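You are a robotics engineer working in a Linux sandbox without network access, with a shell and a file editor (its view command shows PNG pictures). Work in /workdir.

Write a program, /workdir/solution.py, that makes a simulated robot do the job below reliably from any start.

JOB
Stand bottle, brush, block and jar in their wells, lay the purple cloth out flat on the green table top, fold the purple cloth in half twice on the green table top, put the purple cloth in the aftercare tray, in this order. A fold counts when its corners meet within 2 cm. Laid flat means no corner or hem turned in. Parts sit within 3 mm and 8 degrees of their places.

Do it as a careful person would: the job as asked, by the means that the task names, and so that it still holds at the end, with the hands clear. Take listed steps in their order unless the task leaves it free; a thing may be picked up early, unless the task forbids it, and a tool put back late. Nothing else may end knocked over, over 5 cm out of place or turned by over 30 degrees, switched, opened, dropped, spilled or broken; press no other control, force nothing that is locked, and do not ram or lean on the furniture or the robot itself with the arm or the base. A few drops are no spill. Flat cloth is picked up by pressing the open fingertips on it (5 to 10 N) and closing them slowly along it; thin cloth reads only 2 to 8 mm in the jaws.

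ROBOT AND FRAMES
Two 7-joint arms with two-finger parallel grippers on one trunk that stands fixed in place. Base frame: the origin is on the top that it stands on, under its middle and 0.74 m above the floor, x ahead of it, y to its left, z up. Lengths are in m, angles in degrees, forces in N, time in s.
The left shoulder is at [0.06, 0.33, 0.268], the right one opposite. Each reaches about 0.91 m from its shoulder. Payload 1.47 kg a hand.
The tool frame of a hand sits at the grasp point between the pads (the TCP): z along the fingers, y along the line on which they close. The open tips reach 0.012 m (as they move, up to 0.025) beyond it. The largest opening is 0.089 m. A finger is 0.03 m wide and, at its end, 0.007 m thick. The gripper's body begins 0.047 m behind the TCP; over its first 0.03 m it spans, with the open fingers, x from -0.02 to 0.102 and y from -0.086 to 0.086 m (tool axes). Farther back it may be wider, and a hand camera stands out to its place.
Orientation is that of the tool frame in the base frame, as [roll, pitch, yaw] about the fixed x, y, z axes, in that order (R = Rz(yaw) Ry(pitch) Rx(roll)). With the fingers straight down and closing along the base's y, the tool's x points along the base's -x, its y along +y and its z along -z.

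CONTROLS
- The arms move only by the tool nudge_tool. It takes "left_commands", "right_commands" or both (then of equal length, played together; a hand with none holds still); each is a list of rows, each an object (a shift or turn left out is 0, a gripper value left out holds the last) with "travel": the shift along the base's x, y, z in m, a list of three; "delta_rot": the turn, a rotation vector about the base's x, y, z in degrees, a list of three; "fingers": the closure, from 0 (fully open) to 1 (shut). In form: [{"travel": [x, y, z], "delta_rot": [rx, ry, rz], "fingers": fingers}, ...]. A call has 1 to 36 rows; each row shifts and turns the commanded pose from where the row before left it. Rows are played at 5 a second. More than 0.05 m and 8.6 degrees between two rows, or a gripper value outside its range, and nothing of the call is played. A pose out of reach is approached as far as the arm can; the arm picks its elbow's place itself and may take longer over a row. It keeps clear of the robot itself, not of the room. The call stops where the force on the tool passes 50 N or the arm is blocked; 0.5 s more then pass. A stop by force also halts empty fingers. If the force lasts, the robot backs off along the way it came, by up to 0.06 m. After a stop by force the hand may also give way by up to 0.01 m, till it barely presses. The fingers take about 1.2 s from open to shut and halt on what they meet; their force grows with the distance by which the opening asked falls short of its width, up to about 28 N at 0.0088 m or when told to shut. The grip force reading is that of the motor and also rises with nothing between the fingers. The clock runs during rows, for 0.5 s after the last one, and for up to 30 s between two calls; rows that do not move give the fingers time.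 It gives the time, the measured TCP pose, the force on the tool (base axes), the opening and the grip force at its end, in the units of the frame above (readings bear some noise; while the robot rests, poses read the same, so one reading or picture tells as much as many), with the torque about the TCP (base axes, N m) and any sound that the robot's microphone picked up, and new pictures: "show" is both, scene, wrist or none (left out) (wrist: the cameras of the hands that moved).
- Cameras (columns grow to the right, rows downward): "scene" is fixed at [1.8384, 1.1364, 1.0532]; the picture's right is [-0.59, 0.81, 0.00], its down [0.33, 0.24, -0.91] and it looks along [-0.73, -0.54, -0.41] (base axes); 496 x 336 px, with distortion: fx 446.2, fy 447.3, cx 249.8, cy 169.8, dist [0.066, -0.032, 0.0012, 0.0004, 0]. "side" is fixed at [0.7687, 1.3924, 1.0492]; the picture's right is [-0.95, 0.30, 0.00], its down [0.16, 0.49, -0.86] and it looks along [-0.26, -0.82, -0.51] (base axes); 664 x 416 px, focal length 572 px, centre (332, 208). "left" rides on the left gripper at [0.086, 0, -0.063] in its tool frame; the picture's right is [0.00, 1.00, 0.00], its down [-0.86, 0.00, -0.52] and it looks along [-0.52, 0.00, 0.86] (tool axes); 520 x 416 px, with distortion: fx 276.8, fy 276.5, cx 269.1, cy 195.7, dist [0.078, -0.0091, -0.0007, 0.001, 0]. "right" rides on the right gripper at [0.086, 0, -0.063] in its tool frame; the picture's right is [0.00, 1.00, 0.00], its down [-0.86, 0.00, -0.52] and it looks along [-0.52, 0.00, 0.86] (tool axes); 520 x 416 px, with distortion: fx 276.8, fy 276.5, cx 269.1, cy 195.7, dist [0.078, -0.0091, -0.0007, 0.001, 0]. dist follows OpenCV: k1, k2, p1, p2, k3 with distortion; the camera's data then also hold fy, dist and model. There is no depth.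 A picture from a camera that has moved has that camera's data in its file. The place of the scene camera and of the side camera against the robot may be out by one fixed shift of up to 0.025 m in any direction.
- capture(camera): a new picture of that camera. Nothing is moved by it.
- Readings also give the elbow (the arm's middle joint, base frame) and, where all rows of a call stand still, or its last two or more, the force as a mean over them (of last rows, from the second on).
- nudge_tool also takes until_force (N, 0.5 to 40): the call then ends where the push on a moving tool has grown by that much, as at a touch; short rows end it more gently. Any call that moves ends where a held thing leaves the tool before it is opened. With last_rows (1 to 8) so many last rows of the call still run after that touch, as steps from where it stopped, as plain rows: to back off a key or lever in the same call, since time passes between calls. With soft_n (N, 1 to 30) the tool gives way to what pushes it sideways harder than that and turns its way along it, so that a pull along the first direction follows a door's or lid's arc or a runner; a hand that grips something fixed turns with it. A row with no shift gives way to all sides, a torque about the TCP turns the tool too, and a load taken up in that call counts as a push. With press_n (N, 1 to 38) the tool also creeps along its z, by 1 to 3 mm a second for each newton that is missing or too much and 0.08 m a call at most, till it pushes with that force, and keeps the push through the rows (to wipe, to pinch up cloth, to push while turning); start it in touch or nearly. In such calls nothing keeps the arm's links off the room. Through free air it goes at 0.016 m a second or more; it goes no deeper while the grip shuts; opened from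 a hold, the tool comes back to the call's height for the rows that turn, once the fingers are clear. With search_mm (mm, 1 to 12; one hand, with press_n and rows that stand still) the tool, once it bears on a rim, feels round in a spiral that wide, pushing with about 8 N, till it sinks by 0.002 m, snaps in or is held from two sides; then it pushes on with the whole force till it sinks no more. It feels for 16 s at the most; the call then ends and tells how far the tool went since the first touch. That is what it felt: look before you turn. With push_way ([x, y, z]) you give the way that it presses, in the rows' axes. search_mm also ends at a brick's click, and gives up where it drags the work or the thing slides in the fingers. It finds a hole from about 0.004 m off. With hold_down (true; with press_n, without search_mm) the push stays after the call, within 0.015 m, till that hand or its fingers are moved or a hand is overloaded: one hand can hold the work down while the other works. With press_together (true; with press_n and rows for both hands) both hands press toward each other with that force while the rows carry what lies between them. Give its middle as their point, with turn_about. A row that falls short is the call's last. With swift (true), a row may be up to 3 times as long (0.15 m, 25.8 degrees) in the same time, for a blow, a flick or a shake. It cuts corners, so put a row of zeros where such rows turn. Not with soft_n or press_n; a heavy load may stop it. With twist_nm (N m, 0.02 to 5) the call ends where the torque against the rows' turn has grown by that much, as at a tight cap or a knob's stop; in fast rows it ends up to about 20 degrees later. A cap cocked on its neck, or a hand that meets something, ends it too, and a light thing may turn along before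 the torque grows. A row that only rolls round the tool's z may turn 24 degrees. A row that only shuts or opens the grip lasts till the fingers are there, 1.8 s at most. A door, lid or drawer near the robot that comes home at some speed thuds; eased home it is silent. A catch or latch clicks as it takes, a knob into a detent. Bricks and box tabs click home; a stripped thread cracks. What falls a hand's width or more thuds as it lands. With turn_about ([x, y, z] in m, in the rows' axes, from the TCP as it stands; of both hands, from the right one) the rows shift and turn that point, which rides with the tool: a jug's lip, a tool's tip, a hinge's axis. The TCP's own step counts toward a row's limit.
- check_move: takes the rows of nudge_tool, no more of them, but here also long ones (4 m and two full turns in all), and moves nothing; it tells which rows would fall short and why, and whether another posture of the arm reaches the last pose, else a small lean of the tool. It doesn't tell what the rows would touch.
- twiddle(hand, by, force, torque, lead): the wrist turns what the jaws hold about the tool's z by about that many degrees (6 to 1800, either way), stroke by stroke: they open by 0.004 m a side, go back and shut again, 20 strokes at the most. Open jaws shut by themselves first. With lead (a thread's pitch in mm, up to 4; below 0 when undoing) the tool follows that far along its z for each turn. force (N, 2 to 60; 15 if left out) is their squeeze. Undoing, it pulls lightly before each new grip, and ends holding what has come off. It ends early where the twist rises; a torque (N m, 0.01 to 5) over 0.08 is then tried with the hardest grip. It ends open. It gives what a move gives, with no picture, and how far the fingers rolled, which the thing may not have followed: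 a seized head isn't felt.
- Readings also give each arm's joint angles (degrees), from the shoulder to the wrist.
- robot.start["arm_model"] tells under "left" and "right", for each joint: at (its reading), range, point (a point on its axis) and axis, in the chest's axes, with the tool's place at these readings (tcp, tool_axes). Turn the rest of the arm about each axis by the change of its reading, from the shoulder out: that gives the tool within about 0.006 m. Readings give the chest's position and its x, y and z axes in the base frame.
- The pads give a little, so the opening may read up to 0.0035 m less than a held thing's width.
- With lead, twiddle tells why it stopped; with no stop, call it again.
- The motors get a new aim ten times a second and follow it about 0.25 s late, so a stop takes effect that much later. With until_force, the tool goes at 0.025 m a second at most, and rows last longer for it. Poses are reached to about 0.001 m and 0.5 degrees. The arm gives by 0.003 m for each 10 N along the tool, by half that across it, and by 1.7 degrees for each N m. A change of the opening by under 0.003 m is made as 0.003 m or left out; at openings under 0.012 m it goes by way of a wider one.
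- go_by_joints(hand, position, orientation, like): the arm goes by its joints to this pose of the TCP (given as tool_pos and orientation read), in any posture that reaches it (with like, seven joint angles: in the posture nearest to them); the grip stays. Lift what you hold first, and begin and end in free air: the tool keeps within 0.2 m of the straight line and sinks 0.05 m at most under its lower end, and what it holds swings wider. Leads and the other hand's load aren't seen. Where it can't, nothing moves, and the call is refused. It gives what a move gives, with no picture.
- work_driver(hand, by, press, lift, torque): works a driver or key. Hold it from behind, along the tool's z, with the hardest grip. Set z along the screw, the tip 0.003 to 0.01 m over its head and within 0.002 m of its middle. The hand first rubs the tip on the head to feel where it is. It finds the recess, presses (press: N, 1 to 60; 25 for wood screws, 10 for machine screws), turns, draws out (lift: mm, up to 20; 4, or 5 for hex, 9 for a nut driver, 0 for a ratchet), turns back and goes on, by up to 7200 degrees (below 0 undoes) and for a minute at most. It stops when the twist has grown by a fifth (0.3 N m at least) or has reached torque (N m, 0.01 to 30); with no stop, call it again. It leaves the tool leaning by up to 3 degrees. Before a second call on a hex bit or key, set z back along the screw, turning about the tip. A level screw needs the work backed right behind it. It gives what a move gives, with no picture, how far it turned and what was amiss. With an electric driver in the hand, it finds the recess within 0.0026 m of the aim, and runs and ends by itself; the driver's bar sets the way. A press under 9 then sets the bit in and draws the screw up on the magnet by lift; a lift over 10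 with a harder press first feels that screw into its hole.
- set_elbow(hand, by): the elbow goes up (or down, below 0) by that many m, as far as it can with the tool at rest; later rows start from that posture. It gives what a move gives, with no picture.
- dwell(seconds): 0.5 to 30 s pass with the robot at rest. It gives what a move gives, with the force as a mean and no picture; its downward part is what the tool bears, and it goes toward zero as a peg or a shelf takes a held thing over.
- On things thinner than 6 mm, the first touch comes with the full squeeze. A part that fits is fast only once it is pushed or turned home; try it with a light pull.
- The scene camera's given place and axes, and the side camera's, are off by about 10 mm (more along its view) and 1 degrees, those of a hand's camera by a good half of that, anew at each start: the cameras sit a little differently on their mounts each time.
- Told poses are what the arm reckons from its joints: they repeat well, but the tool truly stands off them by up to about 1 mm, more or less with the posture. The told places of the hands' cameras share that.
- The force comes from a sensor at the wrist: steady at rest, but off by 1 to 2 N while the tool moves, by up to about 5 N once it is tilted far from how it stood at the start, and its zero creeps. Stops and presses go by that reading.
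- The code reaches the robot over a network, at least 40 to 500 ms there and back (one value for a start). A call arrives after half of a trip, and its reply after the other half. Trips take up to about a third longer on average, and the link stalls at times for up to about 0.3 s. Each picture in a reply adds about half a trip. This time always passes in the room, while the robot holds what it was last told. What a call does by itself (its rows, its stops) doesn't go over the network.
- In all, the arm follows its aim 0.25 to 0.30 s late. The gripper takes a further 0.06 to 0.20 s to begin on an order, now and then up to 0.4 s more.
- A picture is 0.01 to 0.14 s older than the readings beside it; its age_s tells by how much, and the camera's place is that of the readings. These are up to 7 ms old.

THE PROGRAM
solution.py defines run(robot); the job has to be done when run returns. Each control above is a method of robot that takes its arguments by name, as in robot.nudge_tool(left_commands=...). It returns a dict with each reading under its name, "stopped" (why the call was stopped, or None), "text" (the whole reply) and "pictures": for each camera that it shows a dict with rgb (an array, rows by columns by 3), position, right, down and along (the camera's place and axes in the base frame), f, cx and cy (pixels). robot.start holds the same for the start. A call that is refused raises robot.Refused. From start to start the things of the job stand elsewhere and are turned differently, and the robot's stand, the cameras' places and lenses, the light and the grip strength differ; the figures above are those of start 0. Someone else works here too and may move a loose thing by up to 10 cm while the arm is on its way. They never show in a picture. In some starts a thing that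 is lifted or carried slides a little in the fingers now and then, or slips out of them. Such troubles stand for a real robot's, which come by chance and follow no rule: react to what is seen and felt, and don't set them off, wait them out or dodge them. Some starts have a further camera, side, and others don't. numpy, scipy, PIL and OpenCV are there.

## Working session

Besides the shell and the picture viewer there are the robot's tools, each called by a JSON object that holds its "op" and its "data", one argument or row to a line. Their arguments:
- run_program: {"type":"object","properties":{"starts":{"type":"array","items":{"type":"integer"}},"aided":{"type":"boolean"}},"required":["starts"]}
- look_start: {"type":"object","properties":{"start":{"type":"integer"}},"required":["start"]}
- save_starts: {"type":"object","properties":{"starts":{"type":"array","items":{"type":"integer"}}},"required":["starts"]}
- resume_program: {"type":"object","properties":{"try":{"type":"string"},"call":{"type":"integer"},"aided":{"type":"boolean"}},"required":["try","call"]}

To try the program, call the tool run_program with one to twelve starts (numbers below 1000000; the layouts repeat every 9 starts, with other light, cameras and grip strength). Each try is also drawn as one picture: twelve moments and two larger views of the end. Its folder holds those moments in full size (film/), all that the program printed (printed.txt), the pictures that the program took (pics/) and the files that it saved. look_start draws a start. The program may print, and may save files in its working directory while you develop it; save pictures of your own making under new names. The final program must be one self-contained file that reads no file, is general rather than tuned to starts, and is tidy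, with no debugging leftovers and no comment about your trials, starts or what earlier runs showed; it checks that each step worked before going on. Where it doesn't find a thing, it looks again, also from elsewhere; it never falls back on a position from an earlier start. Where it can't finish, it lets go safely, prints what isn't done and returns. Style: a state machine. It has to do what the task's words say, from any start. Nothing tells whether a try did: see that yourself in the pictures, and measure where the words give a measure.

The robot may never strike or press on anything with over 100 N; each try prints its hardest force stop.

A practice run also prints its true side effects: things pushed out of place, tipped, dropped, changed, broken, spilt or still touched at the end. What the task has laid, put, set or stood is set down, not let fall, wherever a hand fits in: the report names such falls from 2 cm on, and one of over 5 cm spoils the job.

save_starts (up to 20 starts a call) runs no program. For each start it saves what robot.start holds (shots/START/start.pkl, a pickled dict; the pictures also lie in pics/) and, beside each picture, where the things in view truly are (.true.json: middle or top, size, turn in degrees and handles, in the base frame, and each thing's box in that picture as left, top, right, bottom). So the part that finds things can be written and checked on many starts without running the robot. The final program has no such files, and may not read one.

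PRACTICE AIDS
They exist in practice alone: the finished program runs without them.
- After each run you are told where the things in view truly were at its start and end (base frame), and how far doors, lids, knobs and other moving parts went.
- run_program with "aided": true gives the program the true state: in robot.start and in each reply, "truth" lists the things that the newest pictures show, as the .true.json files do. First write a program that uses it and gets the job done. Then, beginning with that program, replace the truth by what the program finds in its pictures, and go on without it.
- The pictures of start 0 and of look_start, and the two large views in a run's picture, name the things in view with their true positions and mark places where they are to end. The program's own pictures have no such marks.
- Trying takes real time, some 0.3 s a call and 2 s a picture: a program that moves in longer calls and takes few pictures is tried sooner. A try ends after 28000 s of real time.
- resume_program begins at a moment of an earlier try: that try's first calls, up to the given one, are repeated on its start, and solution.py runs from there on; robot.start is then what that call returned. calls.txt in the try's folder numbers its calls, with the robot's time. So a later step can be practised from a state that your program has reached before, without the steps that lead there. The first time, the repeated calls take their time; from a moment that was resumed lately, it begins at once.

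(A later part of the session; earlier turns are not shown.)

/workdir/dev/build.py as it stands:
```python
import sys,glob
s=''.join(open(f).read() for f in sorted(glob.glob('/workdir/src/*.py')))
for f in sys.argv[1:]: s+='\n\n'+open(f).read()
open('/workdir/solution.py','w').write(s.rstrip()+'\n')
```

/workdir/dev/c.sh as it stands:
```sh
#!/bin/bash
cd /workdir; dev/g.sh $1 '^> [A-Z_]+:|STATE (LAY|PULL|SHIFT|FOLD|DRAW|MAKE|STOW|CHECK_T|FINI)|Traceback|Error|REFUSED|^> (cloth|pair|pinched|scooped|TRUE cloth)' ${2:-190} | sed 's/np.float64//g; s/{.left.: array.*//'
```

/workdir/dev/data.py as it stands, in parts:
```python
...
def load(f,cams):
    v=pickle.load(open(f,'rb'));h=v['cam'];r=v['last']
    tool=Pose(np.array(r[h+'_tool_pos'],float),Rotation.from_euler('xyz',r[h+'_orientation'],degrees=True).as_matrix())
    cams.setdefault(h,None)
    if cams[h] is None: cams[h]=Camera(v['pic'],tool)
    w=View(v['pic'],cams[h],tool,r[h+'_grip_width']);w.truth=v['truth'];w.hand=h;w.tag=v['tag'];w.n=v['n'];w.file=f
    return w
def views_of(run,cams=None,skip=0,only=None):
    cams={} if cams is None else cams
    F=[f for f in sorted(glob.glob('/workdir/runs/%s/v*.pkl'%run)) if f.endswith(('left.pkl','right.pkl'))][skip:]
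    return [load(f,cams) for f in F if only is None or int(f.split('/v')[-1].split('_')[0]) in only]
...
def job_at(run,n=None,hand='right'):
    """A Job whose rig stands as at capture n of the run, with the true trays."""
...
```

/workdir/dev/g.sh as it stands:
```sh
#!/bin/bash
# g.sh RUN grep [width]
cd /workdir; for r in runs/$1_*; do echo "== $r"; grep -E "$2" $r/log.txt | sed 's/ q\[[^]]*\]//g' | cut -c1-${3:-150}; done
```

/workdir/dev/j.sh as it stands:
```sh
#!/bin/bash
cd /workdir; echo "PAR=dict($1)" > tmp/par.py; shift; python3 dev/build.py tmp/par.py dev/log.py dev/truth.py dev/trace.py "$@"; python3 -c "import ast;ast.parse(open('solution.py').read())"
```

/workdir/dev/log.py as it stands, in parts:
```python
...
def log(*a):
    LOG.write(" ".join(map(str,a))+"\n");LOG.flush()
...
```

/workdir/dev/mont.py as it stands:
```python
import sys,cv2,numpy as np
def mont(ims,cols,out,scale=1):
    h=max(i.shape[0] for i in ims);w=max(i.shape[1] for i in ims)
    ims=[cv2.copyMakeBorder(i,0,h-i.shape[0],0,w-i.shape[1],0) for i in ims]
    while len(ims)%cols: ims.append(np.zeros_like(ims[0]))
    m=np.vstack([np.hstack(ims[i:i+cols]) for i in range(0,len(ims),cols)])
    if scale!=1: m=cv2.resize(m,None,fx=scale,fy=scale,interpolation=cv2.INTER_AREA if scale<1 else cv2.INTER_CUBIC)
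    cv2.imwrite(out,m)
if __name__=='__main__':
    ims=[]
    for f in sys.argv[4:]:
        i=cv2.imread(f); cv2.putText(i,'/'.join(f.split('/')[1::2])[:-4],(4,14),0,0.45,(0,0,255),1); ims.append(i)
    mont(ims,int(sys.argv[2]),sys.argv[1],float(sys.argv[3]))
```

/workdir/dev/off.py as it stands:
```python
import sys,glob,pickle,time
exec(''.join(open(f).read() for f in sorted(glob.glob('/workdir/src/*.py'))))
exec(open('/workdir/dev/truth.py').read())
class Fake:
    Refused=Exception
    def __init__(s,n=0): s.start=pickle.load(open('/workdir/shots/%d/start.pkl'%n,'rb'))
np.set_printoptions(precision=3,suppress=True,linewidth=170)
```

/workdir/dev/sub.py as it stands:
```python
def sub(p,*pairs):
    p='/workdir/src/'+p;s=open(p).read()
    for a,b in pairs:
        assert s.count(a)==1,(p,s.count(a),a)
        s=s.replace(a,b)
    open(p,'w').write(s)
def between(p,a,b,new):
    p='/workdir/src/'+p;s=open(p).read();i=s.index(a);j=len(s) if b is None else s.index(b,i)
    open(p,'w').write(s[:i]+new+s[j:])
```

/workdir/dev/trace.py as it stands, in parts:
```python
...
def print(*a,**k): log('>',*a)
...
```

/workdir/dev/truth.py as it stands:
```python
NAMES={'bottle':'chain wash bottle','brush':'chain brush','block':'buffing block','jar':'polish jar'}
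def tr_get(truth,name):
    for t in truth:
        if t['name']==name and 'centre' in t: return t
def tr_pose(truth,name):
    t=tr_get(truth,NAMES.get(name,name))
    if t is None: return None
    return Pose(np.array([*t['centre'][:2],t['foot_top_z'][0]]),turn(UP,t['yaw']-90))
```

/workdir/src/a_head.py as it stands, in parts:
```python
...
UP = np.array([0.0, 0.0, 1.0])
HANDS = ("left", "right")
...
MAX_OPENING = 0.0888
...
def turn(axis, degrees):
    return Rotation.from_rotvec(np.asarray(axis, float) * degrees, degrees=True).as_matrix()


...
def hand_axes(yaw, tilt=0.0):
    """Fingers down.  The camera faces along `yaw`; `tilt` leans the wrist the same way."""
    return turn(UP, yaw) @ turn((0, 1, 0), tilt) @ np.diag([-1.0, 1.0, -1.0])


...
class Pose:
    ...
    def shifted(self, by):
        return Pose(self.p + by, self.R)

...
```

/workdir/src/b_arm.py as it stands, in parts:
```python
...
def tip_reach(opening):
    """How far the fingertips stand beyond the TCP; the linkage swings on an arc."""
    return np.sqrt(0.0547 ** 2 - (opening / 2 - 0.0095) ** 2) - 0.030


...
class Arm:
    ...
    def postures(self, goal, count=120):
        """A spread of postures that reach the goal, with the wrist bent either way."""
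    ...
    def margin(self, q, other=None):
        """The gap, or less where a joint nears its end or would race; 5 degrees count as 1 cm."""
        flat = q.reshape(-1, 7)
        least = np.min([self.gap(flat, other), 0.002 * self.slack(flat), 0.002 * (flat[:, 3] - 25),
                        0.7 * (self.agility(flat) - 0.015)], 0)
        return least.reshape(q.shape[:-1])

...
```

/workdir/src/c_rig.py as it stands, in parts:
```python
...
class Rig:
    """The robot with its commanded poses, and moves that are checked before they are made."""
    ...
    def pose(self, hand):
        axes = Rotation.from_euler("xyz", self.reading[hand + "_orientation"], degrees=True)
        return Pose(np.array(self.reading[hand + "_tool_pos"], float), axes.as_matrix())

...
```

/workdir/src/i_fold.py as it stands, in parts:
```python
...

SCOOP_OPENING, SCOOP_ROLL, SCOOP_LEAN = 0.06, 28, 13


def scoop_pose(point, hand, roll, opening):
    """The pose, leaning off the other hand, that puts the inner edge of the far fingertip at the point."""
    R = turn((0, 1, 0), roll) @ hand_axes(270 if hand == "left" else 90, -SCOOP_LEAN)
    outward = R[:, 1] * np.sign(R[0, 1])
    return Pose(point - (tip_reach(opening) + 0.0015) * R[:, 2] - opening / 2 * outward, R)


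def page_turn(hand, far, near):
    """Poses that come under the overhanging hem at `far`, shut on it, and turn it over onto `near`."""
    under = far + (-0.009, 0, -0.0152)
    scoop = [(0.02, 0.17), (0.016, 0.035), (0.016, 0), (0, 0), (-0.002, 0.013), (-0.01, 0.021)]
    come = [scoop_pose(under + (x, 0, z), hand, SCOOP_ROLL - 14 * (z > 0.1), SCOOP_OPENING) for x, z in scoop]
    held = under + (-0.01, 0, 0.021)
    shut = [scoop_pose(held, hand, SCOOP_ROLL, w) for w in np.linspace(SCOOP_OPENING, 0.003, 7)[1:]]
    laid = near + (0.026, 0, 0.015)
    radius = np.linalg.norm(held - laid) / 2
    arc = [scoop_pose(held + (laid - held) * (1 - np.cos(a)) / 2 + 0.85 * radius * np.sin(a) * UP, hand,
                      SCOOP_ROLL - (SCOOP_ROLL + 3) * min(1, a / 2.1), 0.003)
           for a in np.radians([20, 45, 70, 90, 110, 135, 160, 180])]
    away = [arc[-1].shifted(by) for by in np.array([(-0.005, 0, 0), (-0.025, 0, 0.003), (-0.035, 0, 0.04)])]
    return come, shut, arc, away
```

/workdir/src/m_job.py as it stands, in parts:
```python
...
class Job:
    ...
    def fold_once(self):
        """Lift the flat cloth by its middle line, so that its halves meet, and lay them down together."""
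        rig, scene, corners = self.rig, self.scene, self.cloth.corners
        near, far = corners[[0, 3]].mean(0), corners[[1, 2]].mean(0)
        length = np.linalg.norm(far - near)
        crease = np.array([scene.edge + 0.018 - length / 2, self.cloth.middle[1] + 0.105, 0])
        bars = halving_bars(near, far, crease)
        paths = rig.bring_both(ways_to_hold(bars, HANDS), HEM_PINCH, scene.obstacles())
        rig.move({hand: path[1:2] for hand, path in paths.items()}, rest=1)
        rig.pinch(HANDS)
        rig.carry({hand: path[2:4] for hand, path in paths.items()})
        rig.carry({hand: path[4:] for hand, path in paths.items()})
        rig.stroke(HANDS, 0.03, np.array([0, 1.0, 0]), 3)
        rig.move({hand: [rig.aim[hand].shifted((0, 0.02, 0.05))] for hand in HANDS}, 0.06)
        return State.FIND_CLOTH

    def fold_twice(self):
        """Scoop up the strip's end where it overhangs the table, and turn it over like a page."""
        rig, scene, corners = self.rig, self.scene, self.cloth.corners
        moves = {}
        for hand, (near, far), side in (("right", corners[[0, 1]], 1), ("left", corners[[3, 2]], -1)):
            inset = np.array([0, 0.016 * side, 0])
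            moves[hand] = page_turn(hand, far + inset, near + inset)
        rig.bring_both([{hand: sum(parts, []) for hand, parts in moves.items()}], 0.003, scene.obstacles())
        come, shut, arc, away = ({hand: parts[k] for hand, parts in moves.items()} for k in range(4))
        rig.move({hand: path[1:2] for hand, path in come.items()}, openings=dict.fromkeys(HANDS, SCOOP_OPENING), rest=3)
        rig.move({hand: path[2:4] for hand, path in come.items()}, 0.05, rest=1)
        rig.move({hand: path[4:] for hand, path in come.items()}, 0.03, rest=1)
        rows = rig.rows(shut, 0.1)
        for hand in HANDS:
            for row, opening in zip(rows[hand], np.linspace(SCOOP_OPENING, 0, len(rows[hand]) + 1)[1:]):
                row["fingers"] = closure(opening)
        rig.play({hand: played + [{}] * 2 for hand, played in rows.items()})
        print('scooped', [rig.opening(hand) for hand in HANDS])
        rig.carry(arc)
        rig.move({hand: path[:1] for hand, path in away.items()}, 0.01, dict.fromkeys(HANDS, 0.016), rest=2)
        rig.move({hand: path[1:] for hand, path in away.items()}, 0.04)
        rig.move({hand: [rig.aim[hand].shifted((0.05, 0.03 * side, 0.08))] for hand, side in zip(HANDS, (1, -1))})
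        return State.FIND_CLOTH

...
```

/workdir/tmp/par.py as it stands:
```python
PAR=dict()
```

View /workdir/runs/059_start21/film.png

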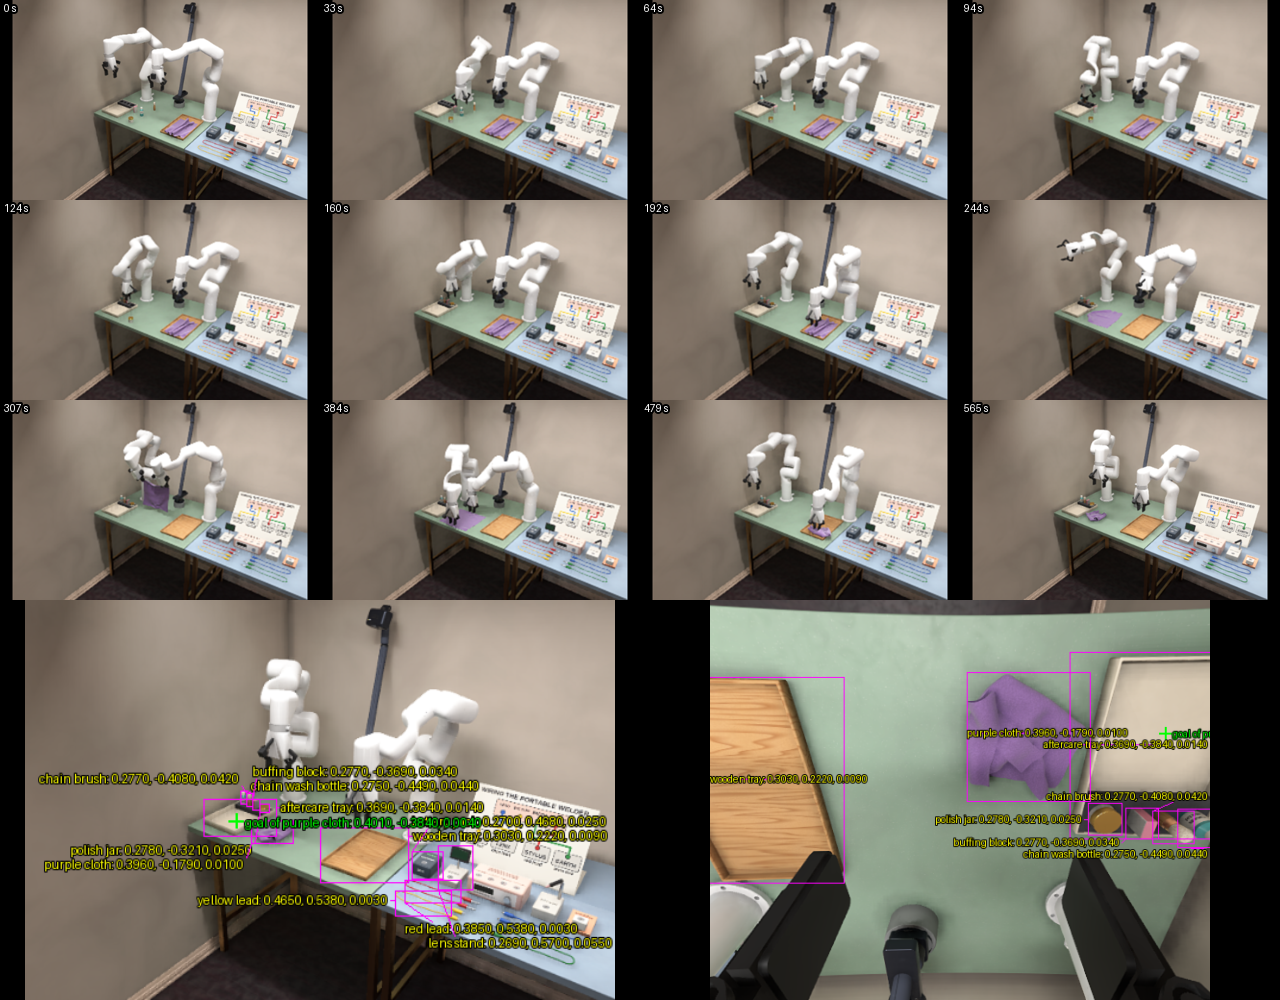

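View /workdir/tmp/m.png

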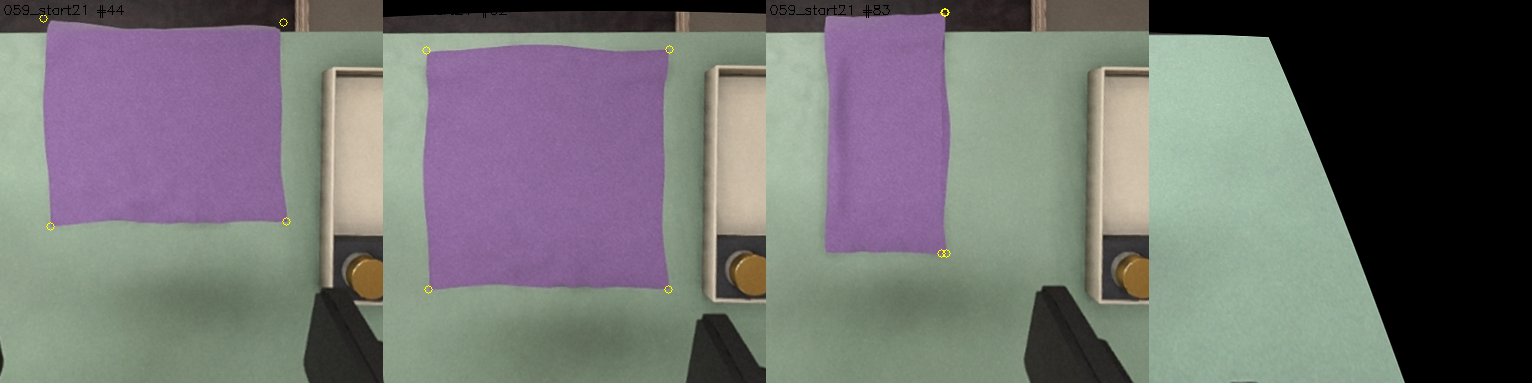

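```bash
cd /workdir && cat dev/clothlib.py; grep -h "GRIP\|RES" runs/04[5-9]_start0/log.txt runs/050_start0/log.txt 2>/dev/null | cut -c1-200 | head -30
```

```text
def cl(robot):
    t=tr_get(robot.truth,'purple cloth')
    return np.array(t['own_corners'])
def show(robot,rig,tag,*hands):
    robot.tag=tag
    for h in hands:
        if h in HANDS: rig.look(h)
        else: robot.capture(camera=h)
    t=tr_get(robot.truth,'purple cloth')
    log('CLOTH',tag,{k:v for k,v in t.items() if k not in('name','corners','box')} if t else None)
def tip_pose(p,h,yaw,tilt=0,w=0.0):
    R=hand_axes(yaw,tilt)
    return Pose(at_height(p,h)-R[:,2]*tip_reach(w)+UP*0.015*abs(np.sin(np.radians(tilt))),R)
def pinch(rig,hand,inward,w=0.03,f=7,steps=8):
    f0=rig.force(hand)
    rig.move({hand:[rig.aim[hand].raised(-0.06)]},0.025,until_force=5)
    for _ in range(8):
        rig.play({hand:[{}]*3},press_n=f)
        if (rig.force(hand)-f0)[2]>0.65*f: break
    rows=[{'fingers':closure(x),'travel':(inward*w/2/steps).tolist()} for x in np.linspace(w,0,steps+1)[1:]]
    rig.play({hand:rows+[{}]},press_n=f)
def overview(robot,rig,tag,pt=(0.36,-0.13),h=0.36):
    rig.travel('left',Pose(np.array([0.42,0.2,0.2]),hand_axes(180)),opening=0.088)
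    rig.travel('right',camera_over(pt,h,180,15),opening=0.088)
    show(robot,rig,tag,'right')
def tension(rig,axis):
    r=rig.reading
    return (np.array(r['right_mean force'])-np.array(r['left_mean force']))@axis/2
def pinch2(rig,inward,w=0.02,f=7,steps=6,share=0.5):
    """inward: dict hand->unit vector"""
    for hand in inward:
        f0=rig.force(hand)
        rig.move({hand:[rig.aim[hand].raised(-0.06)]},0.025,until_force=5)
        for _ in range(8):
            rig.play({hand:[{}]*3},press_n=f)
            if (rig.force(hand)-f0)[2]>0.65*f: break
        rows=[{'fingers':closure(x),'travel':(inward[hand]*w*share/steps).tolist()} for x in np.linspace(w,0,steps+1)[1:]]
        rig.play({hand:rows+[{}]},press_n=f)
        rig.move({hand:[rig.aim[hand].raised(0.006)]},0.05)
def release(rig,outward,w=0.02,steps=3,share=0.5):
    rig.play({h:[{'fingers':closure(x),'travel':(o*w*share/steps).tolist()} for x in np.linspace(0,w,steps+1)[1:]]+[{}]*2 for h,o in outward.items()})
def tip(pose,w=0): return pose.p+pose.R[:,2]*tip_reach(w)
def plan_pair(rig,A,B,yawsA,yawsB,way):
    best=None
    for ha,hb in (('left','right'),('right','left')):
        for ya in yawsA:
            for yb in yawsB:
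                P={ha:[tip_pose(a,a[2],ya+da,0) for a,b,da,db in way],hb:[tip_pose(b,b[2],yb+db,0) for a,b,da,db in way]}
                q,m=rig.best_pair(P)
                if q is None: continue
                merit=min(m,0.03)-2e-5*sum(np.linalg.norm(q[h]-rig.joints(h)[0]) for h in HANDS)
                if best is None or merit>best[0]: best=(merit,m,q,P,ha,hb)
    log('pair',best[1],best[2],best[4]);return best[2:]
def spread(rig,outward,w=0.03,steps=5,share=0.5,f=3):
    rig.play({h:[{}]*2+[{'fingers':closure(x),'travel':(o*w*share/steps).tolist()} for x in np.linspace(0,w,steps+1)[1:]]+[{}] for h,o in outward.items()},press_n=f)
def barp(c,b,s,roll=0,yl=180,yr=180):
    out={}
    for h,k,yaw in (('left',-1,yl),('right',1,yr)):
        R=turn(heading(b),-roll)@hand_axes(b+yaw)
        out[h]=Pose(np.array(c,float)+k*s/2*heading(b)-R[:,2]*0.0255,R)
    return out
def bar2(c,b,s,lean,first='left',roll=0):
    out={}
    for h,k,yaw in ((first,-1,0),(HANDS[1-HANDS.index(first)],1,180)):
        R=turn(heading(b),-roll)@hand_axes(b+yaw,-lean)
        out[h]=Pose(np.array(c,float)+k*s/2*heading(b)-R[:,2]*0.0255+UP*0.015*np.sin(np.radians(lean)),R)
    return out
def pinch3(rig,inward,w=0.036,f=7,steps=8,share=0.5):
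    f0={h:rig.force(h) for h in inward}
    for hand in inward:
        rig.move({hand:[rig.aim[hand].raised(-0.06)]},0.025,until_force=5)
    for _ in range(8):
        rig.play({h:[{}]*3 for h in inward},press_n=f)
        if all((rig.force(h)-f0[h])[2]>0.65*f for h in inward): break
    rig.play({h:[{'fingers':closure(x),'travel':(inward[h]*w*share/steps).tolist()} for x in np.linspace(w,0,steps+1)[1:]]+[{}] for h in inward},press_n=f)
    rig.move({h:[rig.aim[h].raised(0.006)] for h in inward},0.05)
def spreadof(robot):
    C=cl(robot);D=np.linalg.norm(C[:,None]-C,axis=-1);return D.max().round(4)
def pinch4(rig,inward,W,f=7,steps=8,share=0.5,end=0):
    f0={h:rig.force(h) for h in inward}
    for hand in inward:
        rig.move({hand:[rig.aim[hand].raised(-0.06)]},0.025,until_force=5)
    for _ in range(8):
        rig.play({h:[{}]*3 for h in inward},press_n=f)
        if all((rig.force(h)-f0[h])[2]>0.65*f for h in inward): break
    rig.play({h:[{'fingers':closure(x),'travel':(inward[h]*W[h]*share/steps).tolist()} for x in np.linspace(W[h],end,steps+1)[1:]]+[{}] for h in inward},press_n=f)
    rig.move({h:[rig.aim[h].raised(0.006+0.0002*f)] for h in inward},0.05)
    log('GRIP',[(rig.opening(h),rig.reading[h+'_grip_force']) for h in inward])
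def both_to(rig,P,opening):
    q,m=rig.best_pair(P);log('margin',m)
    if m<0.015: raise Trouble('margin %f'%m)
    for h in ('right','left'): rig.travel(h,P[h][0],opening=opening,posture=q[h])
    rig.move({h:P[h][1:2] for h in HANDS},0.2,rest=1)
def press_close(rig,hands,w,f,steps,end=0):
    f0={h:rig.force(h) for h in hands}
    for hand in hands:
        rig.move({hand:[rig.aim[hand].raised(-0.04)]},0.025,until_force=5)
    for _ in range(8):
        rig.play({h:[{}]*3 for h in hands},press_n=f,push_way=[0,0,-1])
        if all((rig.force(h)-f0[h])[2]>0.65*f for h in hands): break
    rig.play({h:[{'fingers':closure(x),'travel':[0,0,1e-5]} for x in np.linspace(w,end,steps+1)[1:]]+[{}] for h in hands},press_n=f,push_way=[0,0,-1])
    log('GRIP',[(rig.opening(h),rig.reading[h+'_grip_force']) for h in hands])
def report(robot,tag=''):
    C=cl(robot);log('SPREAD',tag,spreadof(robot),((C-C.mean(0))*1000).round().astype(int).tolist())
GRIP [(0.0741, 9.5), (0.0384, 0.1)]
GRIP [(0.008, 11.1), (0.0069, 7.3)]
GRIP up [0.0055, 0.006]
GRIP [(0.0028, 5.8), (0.0028, 5.1)]
GRIP [0.0028, 0.0028]
GRIP [0.0028, 0.0028]
GRIP [0.0028, 0.0032]
```

```bash
cd /workdir && tail -n +1 runs/059_start21/calls.txt | sed -n '100,104p;182,186p'; cat >> dev/trace.py <<'E'
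_play=Rig.play
def play(self,rows,**o):
    r=_play(self,rows,**o)
    if self.robot.tag in PAR.get('film',()) and min(self.pose(h).p[2] for h in rows)<PAR.get('filmz',0.1):
        for h in rows: self.robot.capture(camera=h)
        c=self.robot.truth and tr_get(self.robot.truth,'purple cloth')
        if c: log('  corners',(np.array(c['own_corners'])*1000).round().astype(int).tolist())
    return r
Rig.play=play
E
cat > dev/fm.py <<'E'
# fm.py RUN TAG [crop] : montage of the captures of one state, a row for each hand
import sys,glob,pickle,cv2,numpy as np
run,tag=sys.argv[1:3];lo,hi=(int(x) for x in (sys.argv[3] if len(sys.argv)>3 else '0-999').split('-'))
rows={}
for f in sorted(glob.glob('/workdir/runs/%s/v*.pkl'%run)):
    d=pickle.load(open(f,'rb'))
    if d['tag']==tag and lo<=d['n']<=hi:
        im=np.ascontiguousarray(np.asarray(d['pic']['rgb'])[90:400,60:470,::-1]);im=cv2.resize(im,None,fx=0.8,fy=0.8,interpolation=cv2.INTER_AREA)
        cv2.putText(im,'%s #%d'%(d['cam'],d['n']),(3,14),0,0.5,(0,255,255),1);rows.setdefault(d['cam'],[]).append(im)
ims=[]
for r in rows.values(): ims+=r+[r[0]*0]*(-len(r)%4)
cv2.imwrite('/workdir/tmp/m.png',np.vstack([np.hstack(ims[i:i+4]) for i in range(0,len(ims),4)]))
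E
dev/j.sh "folds=1,film=('FOLD_TWICE',),stop=('MAKE_ROOM','DRAW_CLOTH','LAY_FLAT','STOW_CLOTH')"
```

```text
100 215.5 s nudge_tool
101 215.8 s capture
102 216.2 s capture
103 216.6 s capture
104 222.9 s nudge_tool
182 414.3 s nudge_tool
183 417.4 s nudge_tool
184 417.6 s capture
185 419.7 s nudge_tool
186 419.9 s capture
```

{"op": "resume_program", "data": {
  "try": "059_start21",
  "call": 186,
  "aided": true
}}

```text
start 21: the program ran to its end; ended at 530 s after 56 calls; force stops 0; side effects: none; picture: runs/060_start21/film.png
truly, at the start (base frame, m): aftercare tray middle [0.369, -0.384, 0.014], turned 89.0 degrees; chain wash bottle middle [0.346, -0.155, 0.04], turned 124.0 degrees; chain brush middle [0.2, -0.131, 0.038], turned 78.0 degrees; buffing block middle [0.333, -0.235, 0.03], turned 71.0 degrees; polish jar middle [0.481, -0.157, 0.021], turned 67.0 degrees; purple cloth middle [0.341, 0.231, 0.015], its own corners [[0.459, 0.183, 0.006], [0.465, 0.319, 0.023], [0.198, 0.301, 0.006], [0.205, 0.143, 0.007]], 60% lying open; green table top top [0.185, -0.072, 0.0], turned -90.0 degrees; aftercare tray top [0.401, -0.384, 0.004], turned -91.0 degrees; wooden tray middle [0.303, 0.222, 0.009], turned 91.0 degrees
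truly, at the end (base frame, m): aftercare tray middle [0.369, -0.384, 0.014], turned 89.0 degrees; chain wash bottle middle [0.275, -0.449, 0.044], turned 124.0 degrees; chain brush middle [0.277, -0.408, 0.042], turned 33.0 degrees; buffing block middle [0.277, -0.369, 0.034], turned 89.0 degrees; polish jar middle [0.278, -0.321, 0.025], turned 67.0 degrees; purple cloth middle [0.358, -0.068, 0.007], its own corners [[0.305, -0.141, 0.003], [0.269, -0.118, 0.007], [0.289, -0.122, 0.016], [0.306, -0.136, 0.001]], 26% lying open; green table top top [0.185, -0.072, 0.0], turned -90.0 degrees; aftercare tray top [0.401, -0.384, 0.004], turned -91.0 degrees; wooden tray middle [0.303, 0.222, 0.009], turned 91.0 degrees; battery pack middle [0.27, 0.468, 0.025], turned 90.0 degrees; red lead middle [0.385, 0.538, 0.003]; yellow lead middle [0.465, 0.538, 0.003]; lens stand middle [0.269, 0.57, 0.055], turned 90.0 degrees
```

```bash
cd /workdir; dev/c.sh 060; grep corners runs/060_start21/log.txt; python3 dev/fm.py 060_start21 FOLD_TWICE
```

```text
== runs/060_start21
> cloth [[0.2908, -0.1248], [0.5647, -0.1262], [0.5612, 0.0118], [0.2938, 0.0131]] [0.2739 0.1381 0.2673 0.1379] 0.487 0.0224
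> TRUE cloth [[289, -127, 3], [566, -126, -3], [566, -125, -10], [290, -123, 1]] dist [277, 277, 5, 7, 276, 276] {'lies_open': 0.53}
STATE FOLD_TWICE 480.0 n 24
> pair 0.02100922759745654 
> scooped [0.0, 0.0031]
> cloth [[0.2699, -0.116], [0.4202, -0.1385], [0.4229, 0.0041], [0.3009, -0.0015]] [0.152  0.1426 0.1221 0.1186] 0.249 -0.1186
> TRUE cloth [[305, -141, 3], [269, -118, 7], [289, -122, 16], [306, -136, 1]] dist [43, 28, 5, 22, 42, 27] {'lies_open': 0.26}
STATE DRAW_CLOTH 529.5 n 54
  corners [[289, -127, 3], [566, -126, -3], [566, -125, -10], [290, -123, 1]]
  corners [[289, -127, 3], [565, -125, 6], [558, -125, -8], [290, -123, 1]]
  corners [[289, -127, 3], [556, -122, 32], [548, -125, 14], [290, -123, 1]]
  corners [[302, -139, 3], [558, -121, 35], [547, -124, 11], [303, -135, 1]]
  corners [[306, -141, 3], [312, -119, 45], [315, -122, 20], [306, -137, 1]]
  corners [[305, -141, 3], [301, -119, 42], [314, -123, 22], [306, -136, 1]]
  corners [[305, -141, 3], [269, -118, 7], [289, -122, 16], [306, -136, 1]]
```

View /workdir/tmp/m.png

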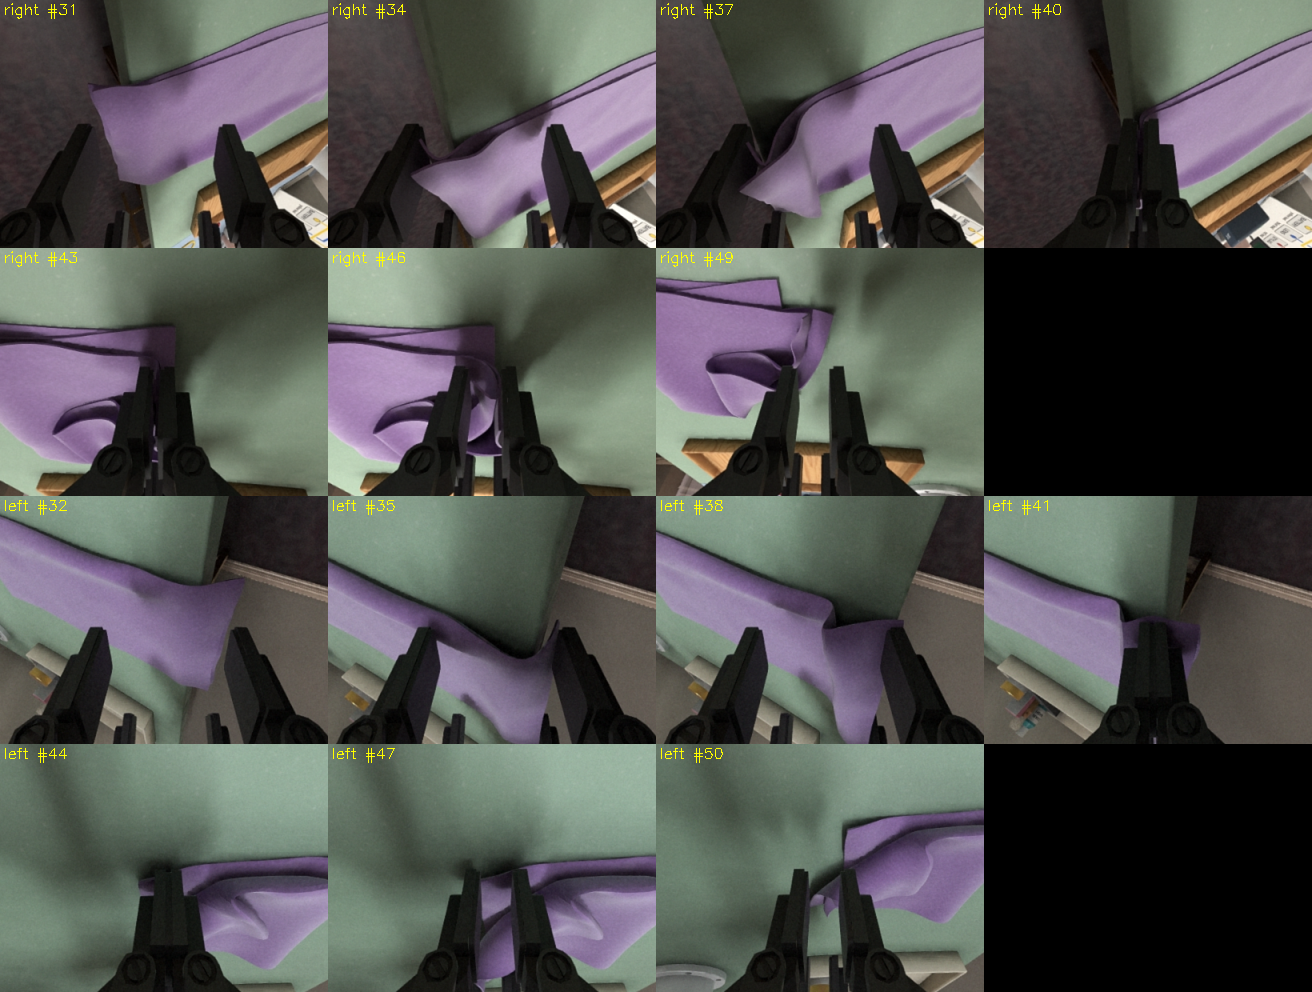

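```bash
cd /workdir && for r in runs/0[2-4]*_start0; do p=$(grep -m1 "^PAR=" $r/solution.py | cut -c1-110); f=$(for t in dev/t_*.py; do tail -4 $t | head -3 | md5sum | cut -c1-8 | grep -q "$(tail -4 $r/solution.py | head -3 | md5sum | cut -c1-8)" && basename $t .py; done | tr '\n' ' '); echo "$(basename $r) $f $p | $(grep -h 'GRIP' $r/log.txt | head -1| cut -c1-60) | $(grep -h SPREAD $r/log.txt | tail -1 | sed 's/{[^}]*}//' | cut -c1-100)"; done; ls dev
```

```text
020_start0 t_f1   |  | 
021_start0 t_f1   |  | 
022_start0 t_f2   |  | 
023_start0 t_f3 t_f4   |  | 
024_start0 t_p1   |  | 
025_start0 t_f3 t_f4   |  | 
026_start0 t_f3 t_f4  PAR=dict(w=0.05,s=0.1,L=13,e=0.001) |  | SPREAD 0.0767 
027_start0 t_f3 t_f4  PAR=dict(w=0.062,s=0.1,L=13,e=0.001) |  | SPREAD 0.0702 
028_start0 t_f3 t_f4  PAR=dict(w=0.05,s=0.116,L=7,e=0.001,mx=0.067) |  | 
029_start0 t_f3 t_f4  PAR=dict(w=0.038,a=0.016,b=0.116,L=(0,26),e=0.0) |  | SPREAD 0.0327 
030_start0 t_f3 t_f4  PAR=dict(w=0.038,a=0.016,b=0.121,L=(12,12),e=0.0) |  | SPREAD 0.0242 
031_start0 t_f3 t_f4  PAR=dict(w=0.038,a=0.016,b=0.121,L=(12,12),e=0.0,skew=-0.005) |  | SPREAD 0.114 
032_start0  PAR=dict(w=0.036,inset=0.004,a=0.014,b=0.118,L=(12,12),e=0.001) |  | SPREAD 0.1261 
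033_start0 t_g1  PAR=dict(T=[dict(inset=0.007,a=0.016),dict(inset=0.007,a=0.016,f=10)]) |  | 
034_start0 t_g1  PAR=dict(T=[dict(inset=-0.004,a=0.014,tilt=5,w=0.042),dict(inset=-0.004,a=0.014,tilt=8,w=0.042)]) |  | 
035_start0 t_f5  PAR=dict(a=0.009,b=0.114,L=(0,16),e=0.001) |  | SPREAD 0.0357 
036_start0 t_g1  PAR=dict(T=[dict(inset=0.007,a=0.016,f=18),dict(inset=0.007,a=0.016,f=18),dict(inset=0.007,a=0.016,f=18)]) |  | 
037_start0 t_g1  PAR=dict(T=[dict(inset=0.007,a=0.016,f=3),dict(inset=0.007,a=0.016,f=3),dict(inset=0.007,a=0.016,f=3)]) |  | 
038_start0 t_f3 t_f4  PAR=dict(w=0.038,a=0.014,b=0.119,L=(0,16),e=0.0,f=14,end=0.005) | GRIP [(0.0039, 0.2), (0.0037, 4.9)] | SPREAD 0.0899 
039_start0 t_f3 t_f4  PAR=dict(w=0.038,a=0.010,b=0.123,L=(0,10),e=0.0,f=14,end=0.004) |  | 
040_start0 t_f3 t_f4  PAR=dict(w=0.076,a=0.012,b=0.121,L=(3,10),e=0.0,f=14,end=0.0) |  | 
041_start0 t_g2  PAR=dict(base=dict(f=7,a=0.004),T=[dict(dy=0.078,L=0),dict(dy=-0.078,L=0,a=-0.012),dict(dy=0,L=12,a=0.008),dic |  | 
042_start0 t_g2  PAR=dict(base=dict(f=20,a=0.004),T=[dict(dy=0.078,L=0),dict(dy=-0.078,L=0,a=-0.012),dict(dy=0,L=12,a=0.008),di |  | 
043_start0 t_g2  PAR=dict(base=dict(f=7,a=0.004),T=[dict(dy=0.078,L=0),dict(dy=-0.078,L=0,a=-0.012),dict(dy=0,L=12,a=0.008),dic |  | 
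044_start0 t_g2  PAR=dict(base=dict(f=20,a=0.004),T=[dict(dy=0.078,L=0),dict(dy=-0.078,L=0,a=-0.012),dict(dy=0,L=12,a=0.008),di |  | 
045_start0 t_f6  PAR=dict(w=0.076,f=18,sg=-1,roll=40) | GRIP [(0.0741, 9.5), (0.0384, 0.1)] | 
046_start0 t_f6  PAR=dict(w=0.076,f=8,sg=-1,roll=40,steps=16) | GRIP [(0.008, 11.1), (0.0069, 7.3)] | SPREAD  0.0262 [[-3, 1, 2], [9, -7, 0], [4, -6, -1], [-9, 12, -1]]
047_start0 t_e1  PAR=dict(over=0.016,roll=25) | GRIP [(0.0028, 5.8), (0.0028, 5.1)] | 
048_start0 t_e2  PAR=dict(d=0.015) | GRIP [0.0028, 0.0028] | SPREAD held 0.0354 [[-2, -5, -16], [1, 4, 18], [3, 3, 13], [-1, -2, -16]]
b.sh
base0.py
build.py
c.sh
cam0.py
cl.py
clothlib.py
data.py
evalp.py
fm.py
g.sh
geo.py
j.sh
kin0.py
last.sh
log.py
mont.py
multi.sh
off.py
sheet.py
sub.py
t_c1.py
t_c2.py
t_c3.py
t_c4.py
t_c5.py
t_c6.py
t_c7.py
t_e1.py
t_e2.py
t_f1.py
t_f2.py
t_f3.py
t_f4.py
t_f5.py
t_f6.py
t_g1.py
t_g2.py
t_p1.py
t_parts.py
t_s1.py
trace.py
truth.py
zoom.py
```

```bash
cd /workdir && cat > tmp/a.py <<'E'
exec(open('/workdir/dev/data.py').read())
j=job_at('059_start21',83);rig=j.rig
def sp(point,hand,roll,lean,yaw,w):
    s=1 if hand=='left' else -1
    R=turn(UP,s*yaw)@turn((0,1,0),roll)@hand_axes(270 if hand=='left' else 90,-lean)
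    out=R[:,1]*np.sign(R[0,1])
    return Pose(point-(tip_reach(w)+0.0015)*R[:,2]-w/2*out,R)
for hand,ys in (('left',(-0.005,-0.04,-0.08)),('right',(-0.11,-0.15,-0.19))):
  arm=rig.arms[hand]
  for y in ys:
    for lean,yaw in ((13,0),(0,15),(0,25),(0,35),(0,45)):
        out=[]
        for roll in (28,34,40,46,52,58):
            q=arm.postures(sp(np.array([0.57,y,-0.035]),hand,roll,lean,yaw,0.088),60)
            out.append(np.max(arm.margin(q),initial=-0.1))
        print(hand,y,lean,yaw,np.round(out,3))
E
python3 tmp/a.py
```

```text
left -0.005 13 0 [ 0.027  0.022  0.015 -0.1   -0.1   -0.1  ]
left -0.005 0 15 [ 0.03   0.025  0.01  -0.1   -0.1   -0.1  ]
left -0.005 0 25 [ 0.03   0.025  0.019  0.01  -0.1   -0.1  ]
left -0.005 0 35 [ 0.03   0.025  0.019  0.01   0.    -0.1  ]
left -0.005 0 45 [ 0.03   0.025  0.019  0.01   0.    -0.011]
left -0.04 13 0 [ 0.027  0.022  0.002 -0.1   -0.1   -0.1  ]
left -0.04 0 15 [ 0.03   0.017 -0.1   -0.1   -0.1   -0.1  ]
left -0.04 0 25 [ 0.03   0.025  0.015 -0.1   -0.1   -0.1  ]
left -0.04 0 35 [ 0.03   0.025  0.019  0.01   0.    -0.1  ]
left -0.04 0 45 [ 0.03   0.025  0.019  0.01   0.    -0.011]
left -0.08 13 0 [ 0.027  0.012 -0.1   -0.1   -0.1   -0.1  ]
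left -0.08 0 15 [ 0.017 -0.1   -0.1   -0.1   -0.1   -0.1  ]
left -0.08 0 25 [ 0.028  0.013 -0.1   -0.1   -0.1   -0.1  ]
left -0.08 0 35 [ 0.03   0.025  0.019  0.    -0.1   -0.1  ]
left -0.08 0 45 [ 0.03   0.025  0.019  0.01   0.    -0.011]
right -0.11 13 0 [ 0.027  0.022  0.016  0.007 -0.1   -0.1  ]
right -0.11 0 15 [ 0.03   0.025  0.019  0.01  -0.1   -0.1  ]
right -0.11 0 25 [ 0.03   0.025  0.019  0.01   0.001 -0.1  ]
right -0.11 0 35 [ 0.03   0.025  0.019  0.01   0.001 -0.011]
right -0.11 0 45 [ 0.03   0.025  0.019  0.01   0.001 -0.011]
right -0.15 13 0 [ 0.027  0.022  0.016  0.007 -0.002 -0.1  ]
right -0.15 0 15 [ 0.03   0.025  0.019  0.01   0.001 -0.1  ]
right -0.15 0 25 [ 0.03   0.025  0.019  0.01   0.001 -0.011]
right -0.15 0 35 [ 0.03   0.025  0.019  0.01   0.001 -0.011]
right -0.15 0 45 [ 0.03   0.025  0.019  0.01   0.001 -0.011]
right -0.19 13 0 [ 0.027  0.022  0.016  0.007 -0.002 -0.1  ]
right -0.19 0 15 [ 0.03   0.025  0.019  0.01   0.001 -0.1  ]
right -0.19 0 25 [ 0.03   0.025  0.019  0.01   0.001 -0.011]
right -0.19 0 35 [ 0.03   0.025  0.019  0.01   0.001 -0.011]
right -0.19 0 45 [ 0.03   0.025  0.019  0.01   0.001 -0.011]
```

```bash
cd /workdir && cat > tmp/e.py <<'E'
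exec(open('/workdir/dev/sub.py').read())
between('i_fold.py','SCOOP_OPENING, SCOOP_ROLL','def scoop_pose','''SCOOP_ROLL, SCOOP_LEAN, OVERHANG = 32, 13, 0.014


''')
between('i_fold.py','def page_turn',None,'''def page_turn(hand, far, near, edge):
    """Poses that rise under the hem that overhangs the edge at `far`, shut on it, and turn it over onto `near`."""
    brink = np.array([edge, far[1], 0])
    scoop = [(0.03, 0.17), (0.03, 0.02), (0.03, -0.031), (0.007, -0.031), (0.003, -0.004), (-0.001, 0.007), (-0.005, 0.009)]
    come = [scoop_pose(brink + (x, 0, z), hand, SCOOP_ROLL - 14 * (z > 0.1), MAX_OPENING) for x, z in scoop]
    held = brink + (-0.005, 0, 0.009)
    shut = [scoop_pose(held, hand, SCOOP_ROLL, w) for w in np.linspace(MAX_OPENING, 0.003, 9)[1:]]
    laid = near + (0.026, 0, 0.015)
    radius = np.linalg.norm(held - laid) / 2
    arc = [scoop_pose(held + (laid - held) * (1 - np.cos(a)) / 2 + 0.85 * radius * np.sin(a) * UP, hand,
                      SCOOP_ROLL - (SCOOP_ROLL + 3) * min(1, a / 2.1), 0.003)
           for a in np.radians([20, 45, 70, 90, 110, 135, 160, 180])]
    away = [arc[-1].shifted(by) for by in np.array([(-0.008, 0, 0), (-0.028, 0, 0.003), (-0.038, 0, 0.04)])]
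    return come, shut, arc, away

''')
sub('m_job.py',("page_turn(hand, far + inset, near + inset)","page_turn(hand, far + inset, near + inset, scene.edge)"),
("openings=dict.fromkeys(HANDS, SCOOP_OPENING)","openings=dict.fromkeys(HANDS, MAX_OPENING)"),("np.linspace(SCOOP_OPENING, 0,","np.linspace(MAX_OPENING, 0,"),
("dict.fromkeys(HANDS, 0.016), rest=2)","dict.fromkeys(HANDS, 0.022), rest=2)"),
("scene.edge + 0.018 - length / 2","scene.edge + OVERHANG - 0.004 - length / 2"))
E
python3 tmp/e.py; dev/j.sh "film=('FOLD_TWICE',),stop=('MAKE_ROOM','DRAW_CLOTH','LAY_FLAT','STOW_CLOTH')"
```

```text
(no output)
```

{"op": "resume_program", "data": {
  "try": "059_start21",
  "call": 165,
  "aided": true
}}

```text
start 21: the program ran to its end; ended at 509 s after 69 calls; force stops 0; side effects: none; picture: runs/061_start21/film.png
truly, at the start (base frame, m): aftercare tray middle [0.369, -0.384, 0.014], turned 89.0 degrees; chain wash bottle middle [0.346, -0.155, 0.04], turned 124.0 degrees; chain brush middle [0.2, -0.131, 0.038], turned 78.0 degrees; buffing block middle [0.333, -0.235, 0.03], turned 71.0 degrees; polish jar middle [0.481, -0.157, 0.021], turned 67.0 degrees; purple cloth middle [0.341, 0.231, 0.015], its own corners [[0.459, 0.183, 0.006], [0.465, 0.319, 0.023], [0.198, 0.301, 0.006], [0.205, 0.143, 0.007]], 60% lying open; green table top top [0.185, -0.072, 0.0], turned -90.0 degrees; aftercare tray top [0.401, -0.384, 0.004], turned -91.0 degrees; wooden tray middle [0.303, 0.222, 0.009], turned 91.0 degrees
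truly, at the end (base frame, m): aftercare tray middle [0.369, -0.384, 0.014], turned 89.0 degrees; chain wash bottle middle [0.275, -0.449, 0.044], turned 124.0 degrees; chain brush middle [0.277, -0.408, 0.042], turned 33.0 degrees; buffing block middle [0.277, -0.369, 0.034], turned 89.0 degrees; polish jar middle [0.278, -0.321, 0.025], turned 67.0 degrees; purple cloth middle [0.337, -0.059, 0.005], its own corners [[0.29, -0.136, 0.003], [0.269, -0.126, 0.001], [0.274, -0.127, 0.006], [0.29, -0.13, 0.001]], 28% lying open; green table top top [0.185, -0.072, 0.0], turned -90.0 degrees; aftercare tray top [0.401, -0.384, 0.004], turned -91.0 degrees; wooden tray middle [0.303, 0.222, 0.009], turned 91.0 degrees; battery pack middle [0.27, 0.468, 0.025], turned 90.0 degrees; red lead middle [0.385, 0.538, 0.003]; yellow lead middle [0.465, 0.538, 0.003]; lens stand middle [0.269, 0.57, 0.055], turned 90.0 degrees
```

```bash
cd /workdir; dev/c.sh 061; grep corners runs/061_start21/log.txt; python3 dev/fm.py 061_start21 FOLD_TWICE
```

```text
== runs/061_start21
> cloth [[0.2487, -0.2447], [0.5225, -0.2473], [0.5229, 0.0282], [0.2505, 0.0273]] [0.2739 0.2755 0.2724 0.272 ] 0.982 -0.0091
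> TRUE cloth [[247, -247, 1], [523, -249, 2], [525, 29, 1], [249, 29, 3]] dist [276, 392, 276, 278, 390, 276] {'lies_open': 1.0}
STATE FOLD_ONCE 409.6 n 19
> pair 0.025377811220794126 
> pinched [0.0025, 0.0025]
> cloth [[0.2757, -0.1261], [0.5529, -0.1288], [0.5615, 0.0125], [0.2786, 0.01]] [0.2772 0.1415 0.2829 0.1361] 0.504 0.0179
> TRUE cloth [[275, -128, 3], [553, -127, 3], [554, -127, 1], [278, -123, 1]] dist [278, 279, 6, 2, 275, 276] {'lies_open': 0.52}
STATE FOLD_TWICE 458.9 n 37
> pair 0.025102571838172938 
> scooped [0.0028, 0.0025]
> cloth [[0.2716, -0.1256], [0.4135, -0.1203], [0.3928, 0.0211], [0.2522, 0.0025]] [0.142  0.1429 0.1418 0.1296] 0.262 -0.1307
> TRUE cloth [[290, -136, 3], [269, -126, 1], [274, -127, 6], [290, -130, 1]] dist [23, 19, 6, 7, 21, 17] {'lies_open': 0.28}
STATE STOW_CLOTH 508.8 n 67
  corners [[275, -128, 3], [553, -127, 3], [554, -127, 1], [278, -123, 1]]
  corners [[275, -128, 3], [553, -127, 3], [554, -127, 1], [278, -123, 1]]
  corners [[275, -128, 3], [544, -126, 22], [545, -125, 20], [278, -123, 1]]
  corners [[281, -132, 3], [547, -125, 25], [546, -125, 22], [282, -126, 1]]
  corners [[291, -136, 3], [298, -121, 32], [299, -121, 30], [291, -130, 1]]
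  corners [[290, -136, 3], [282, -124, 29], [284, -123, 31], [290, -130, 1]]
  corners [[290, -136, 3], [269, -126, 1], [274, -127, 6], [290, -130, 1]]
```

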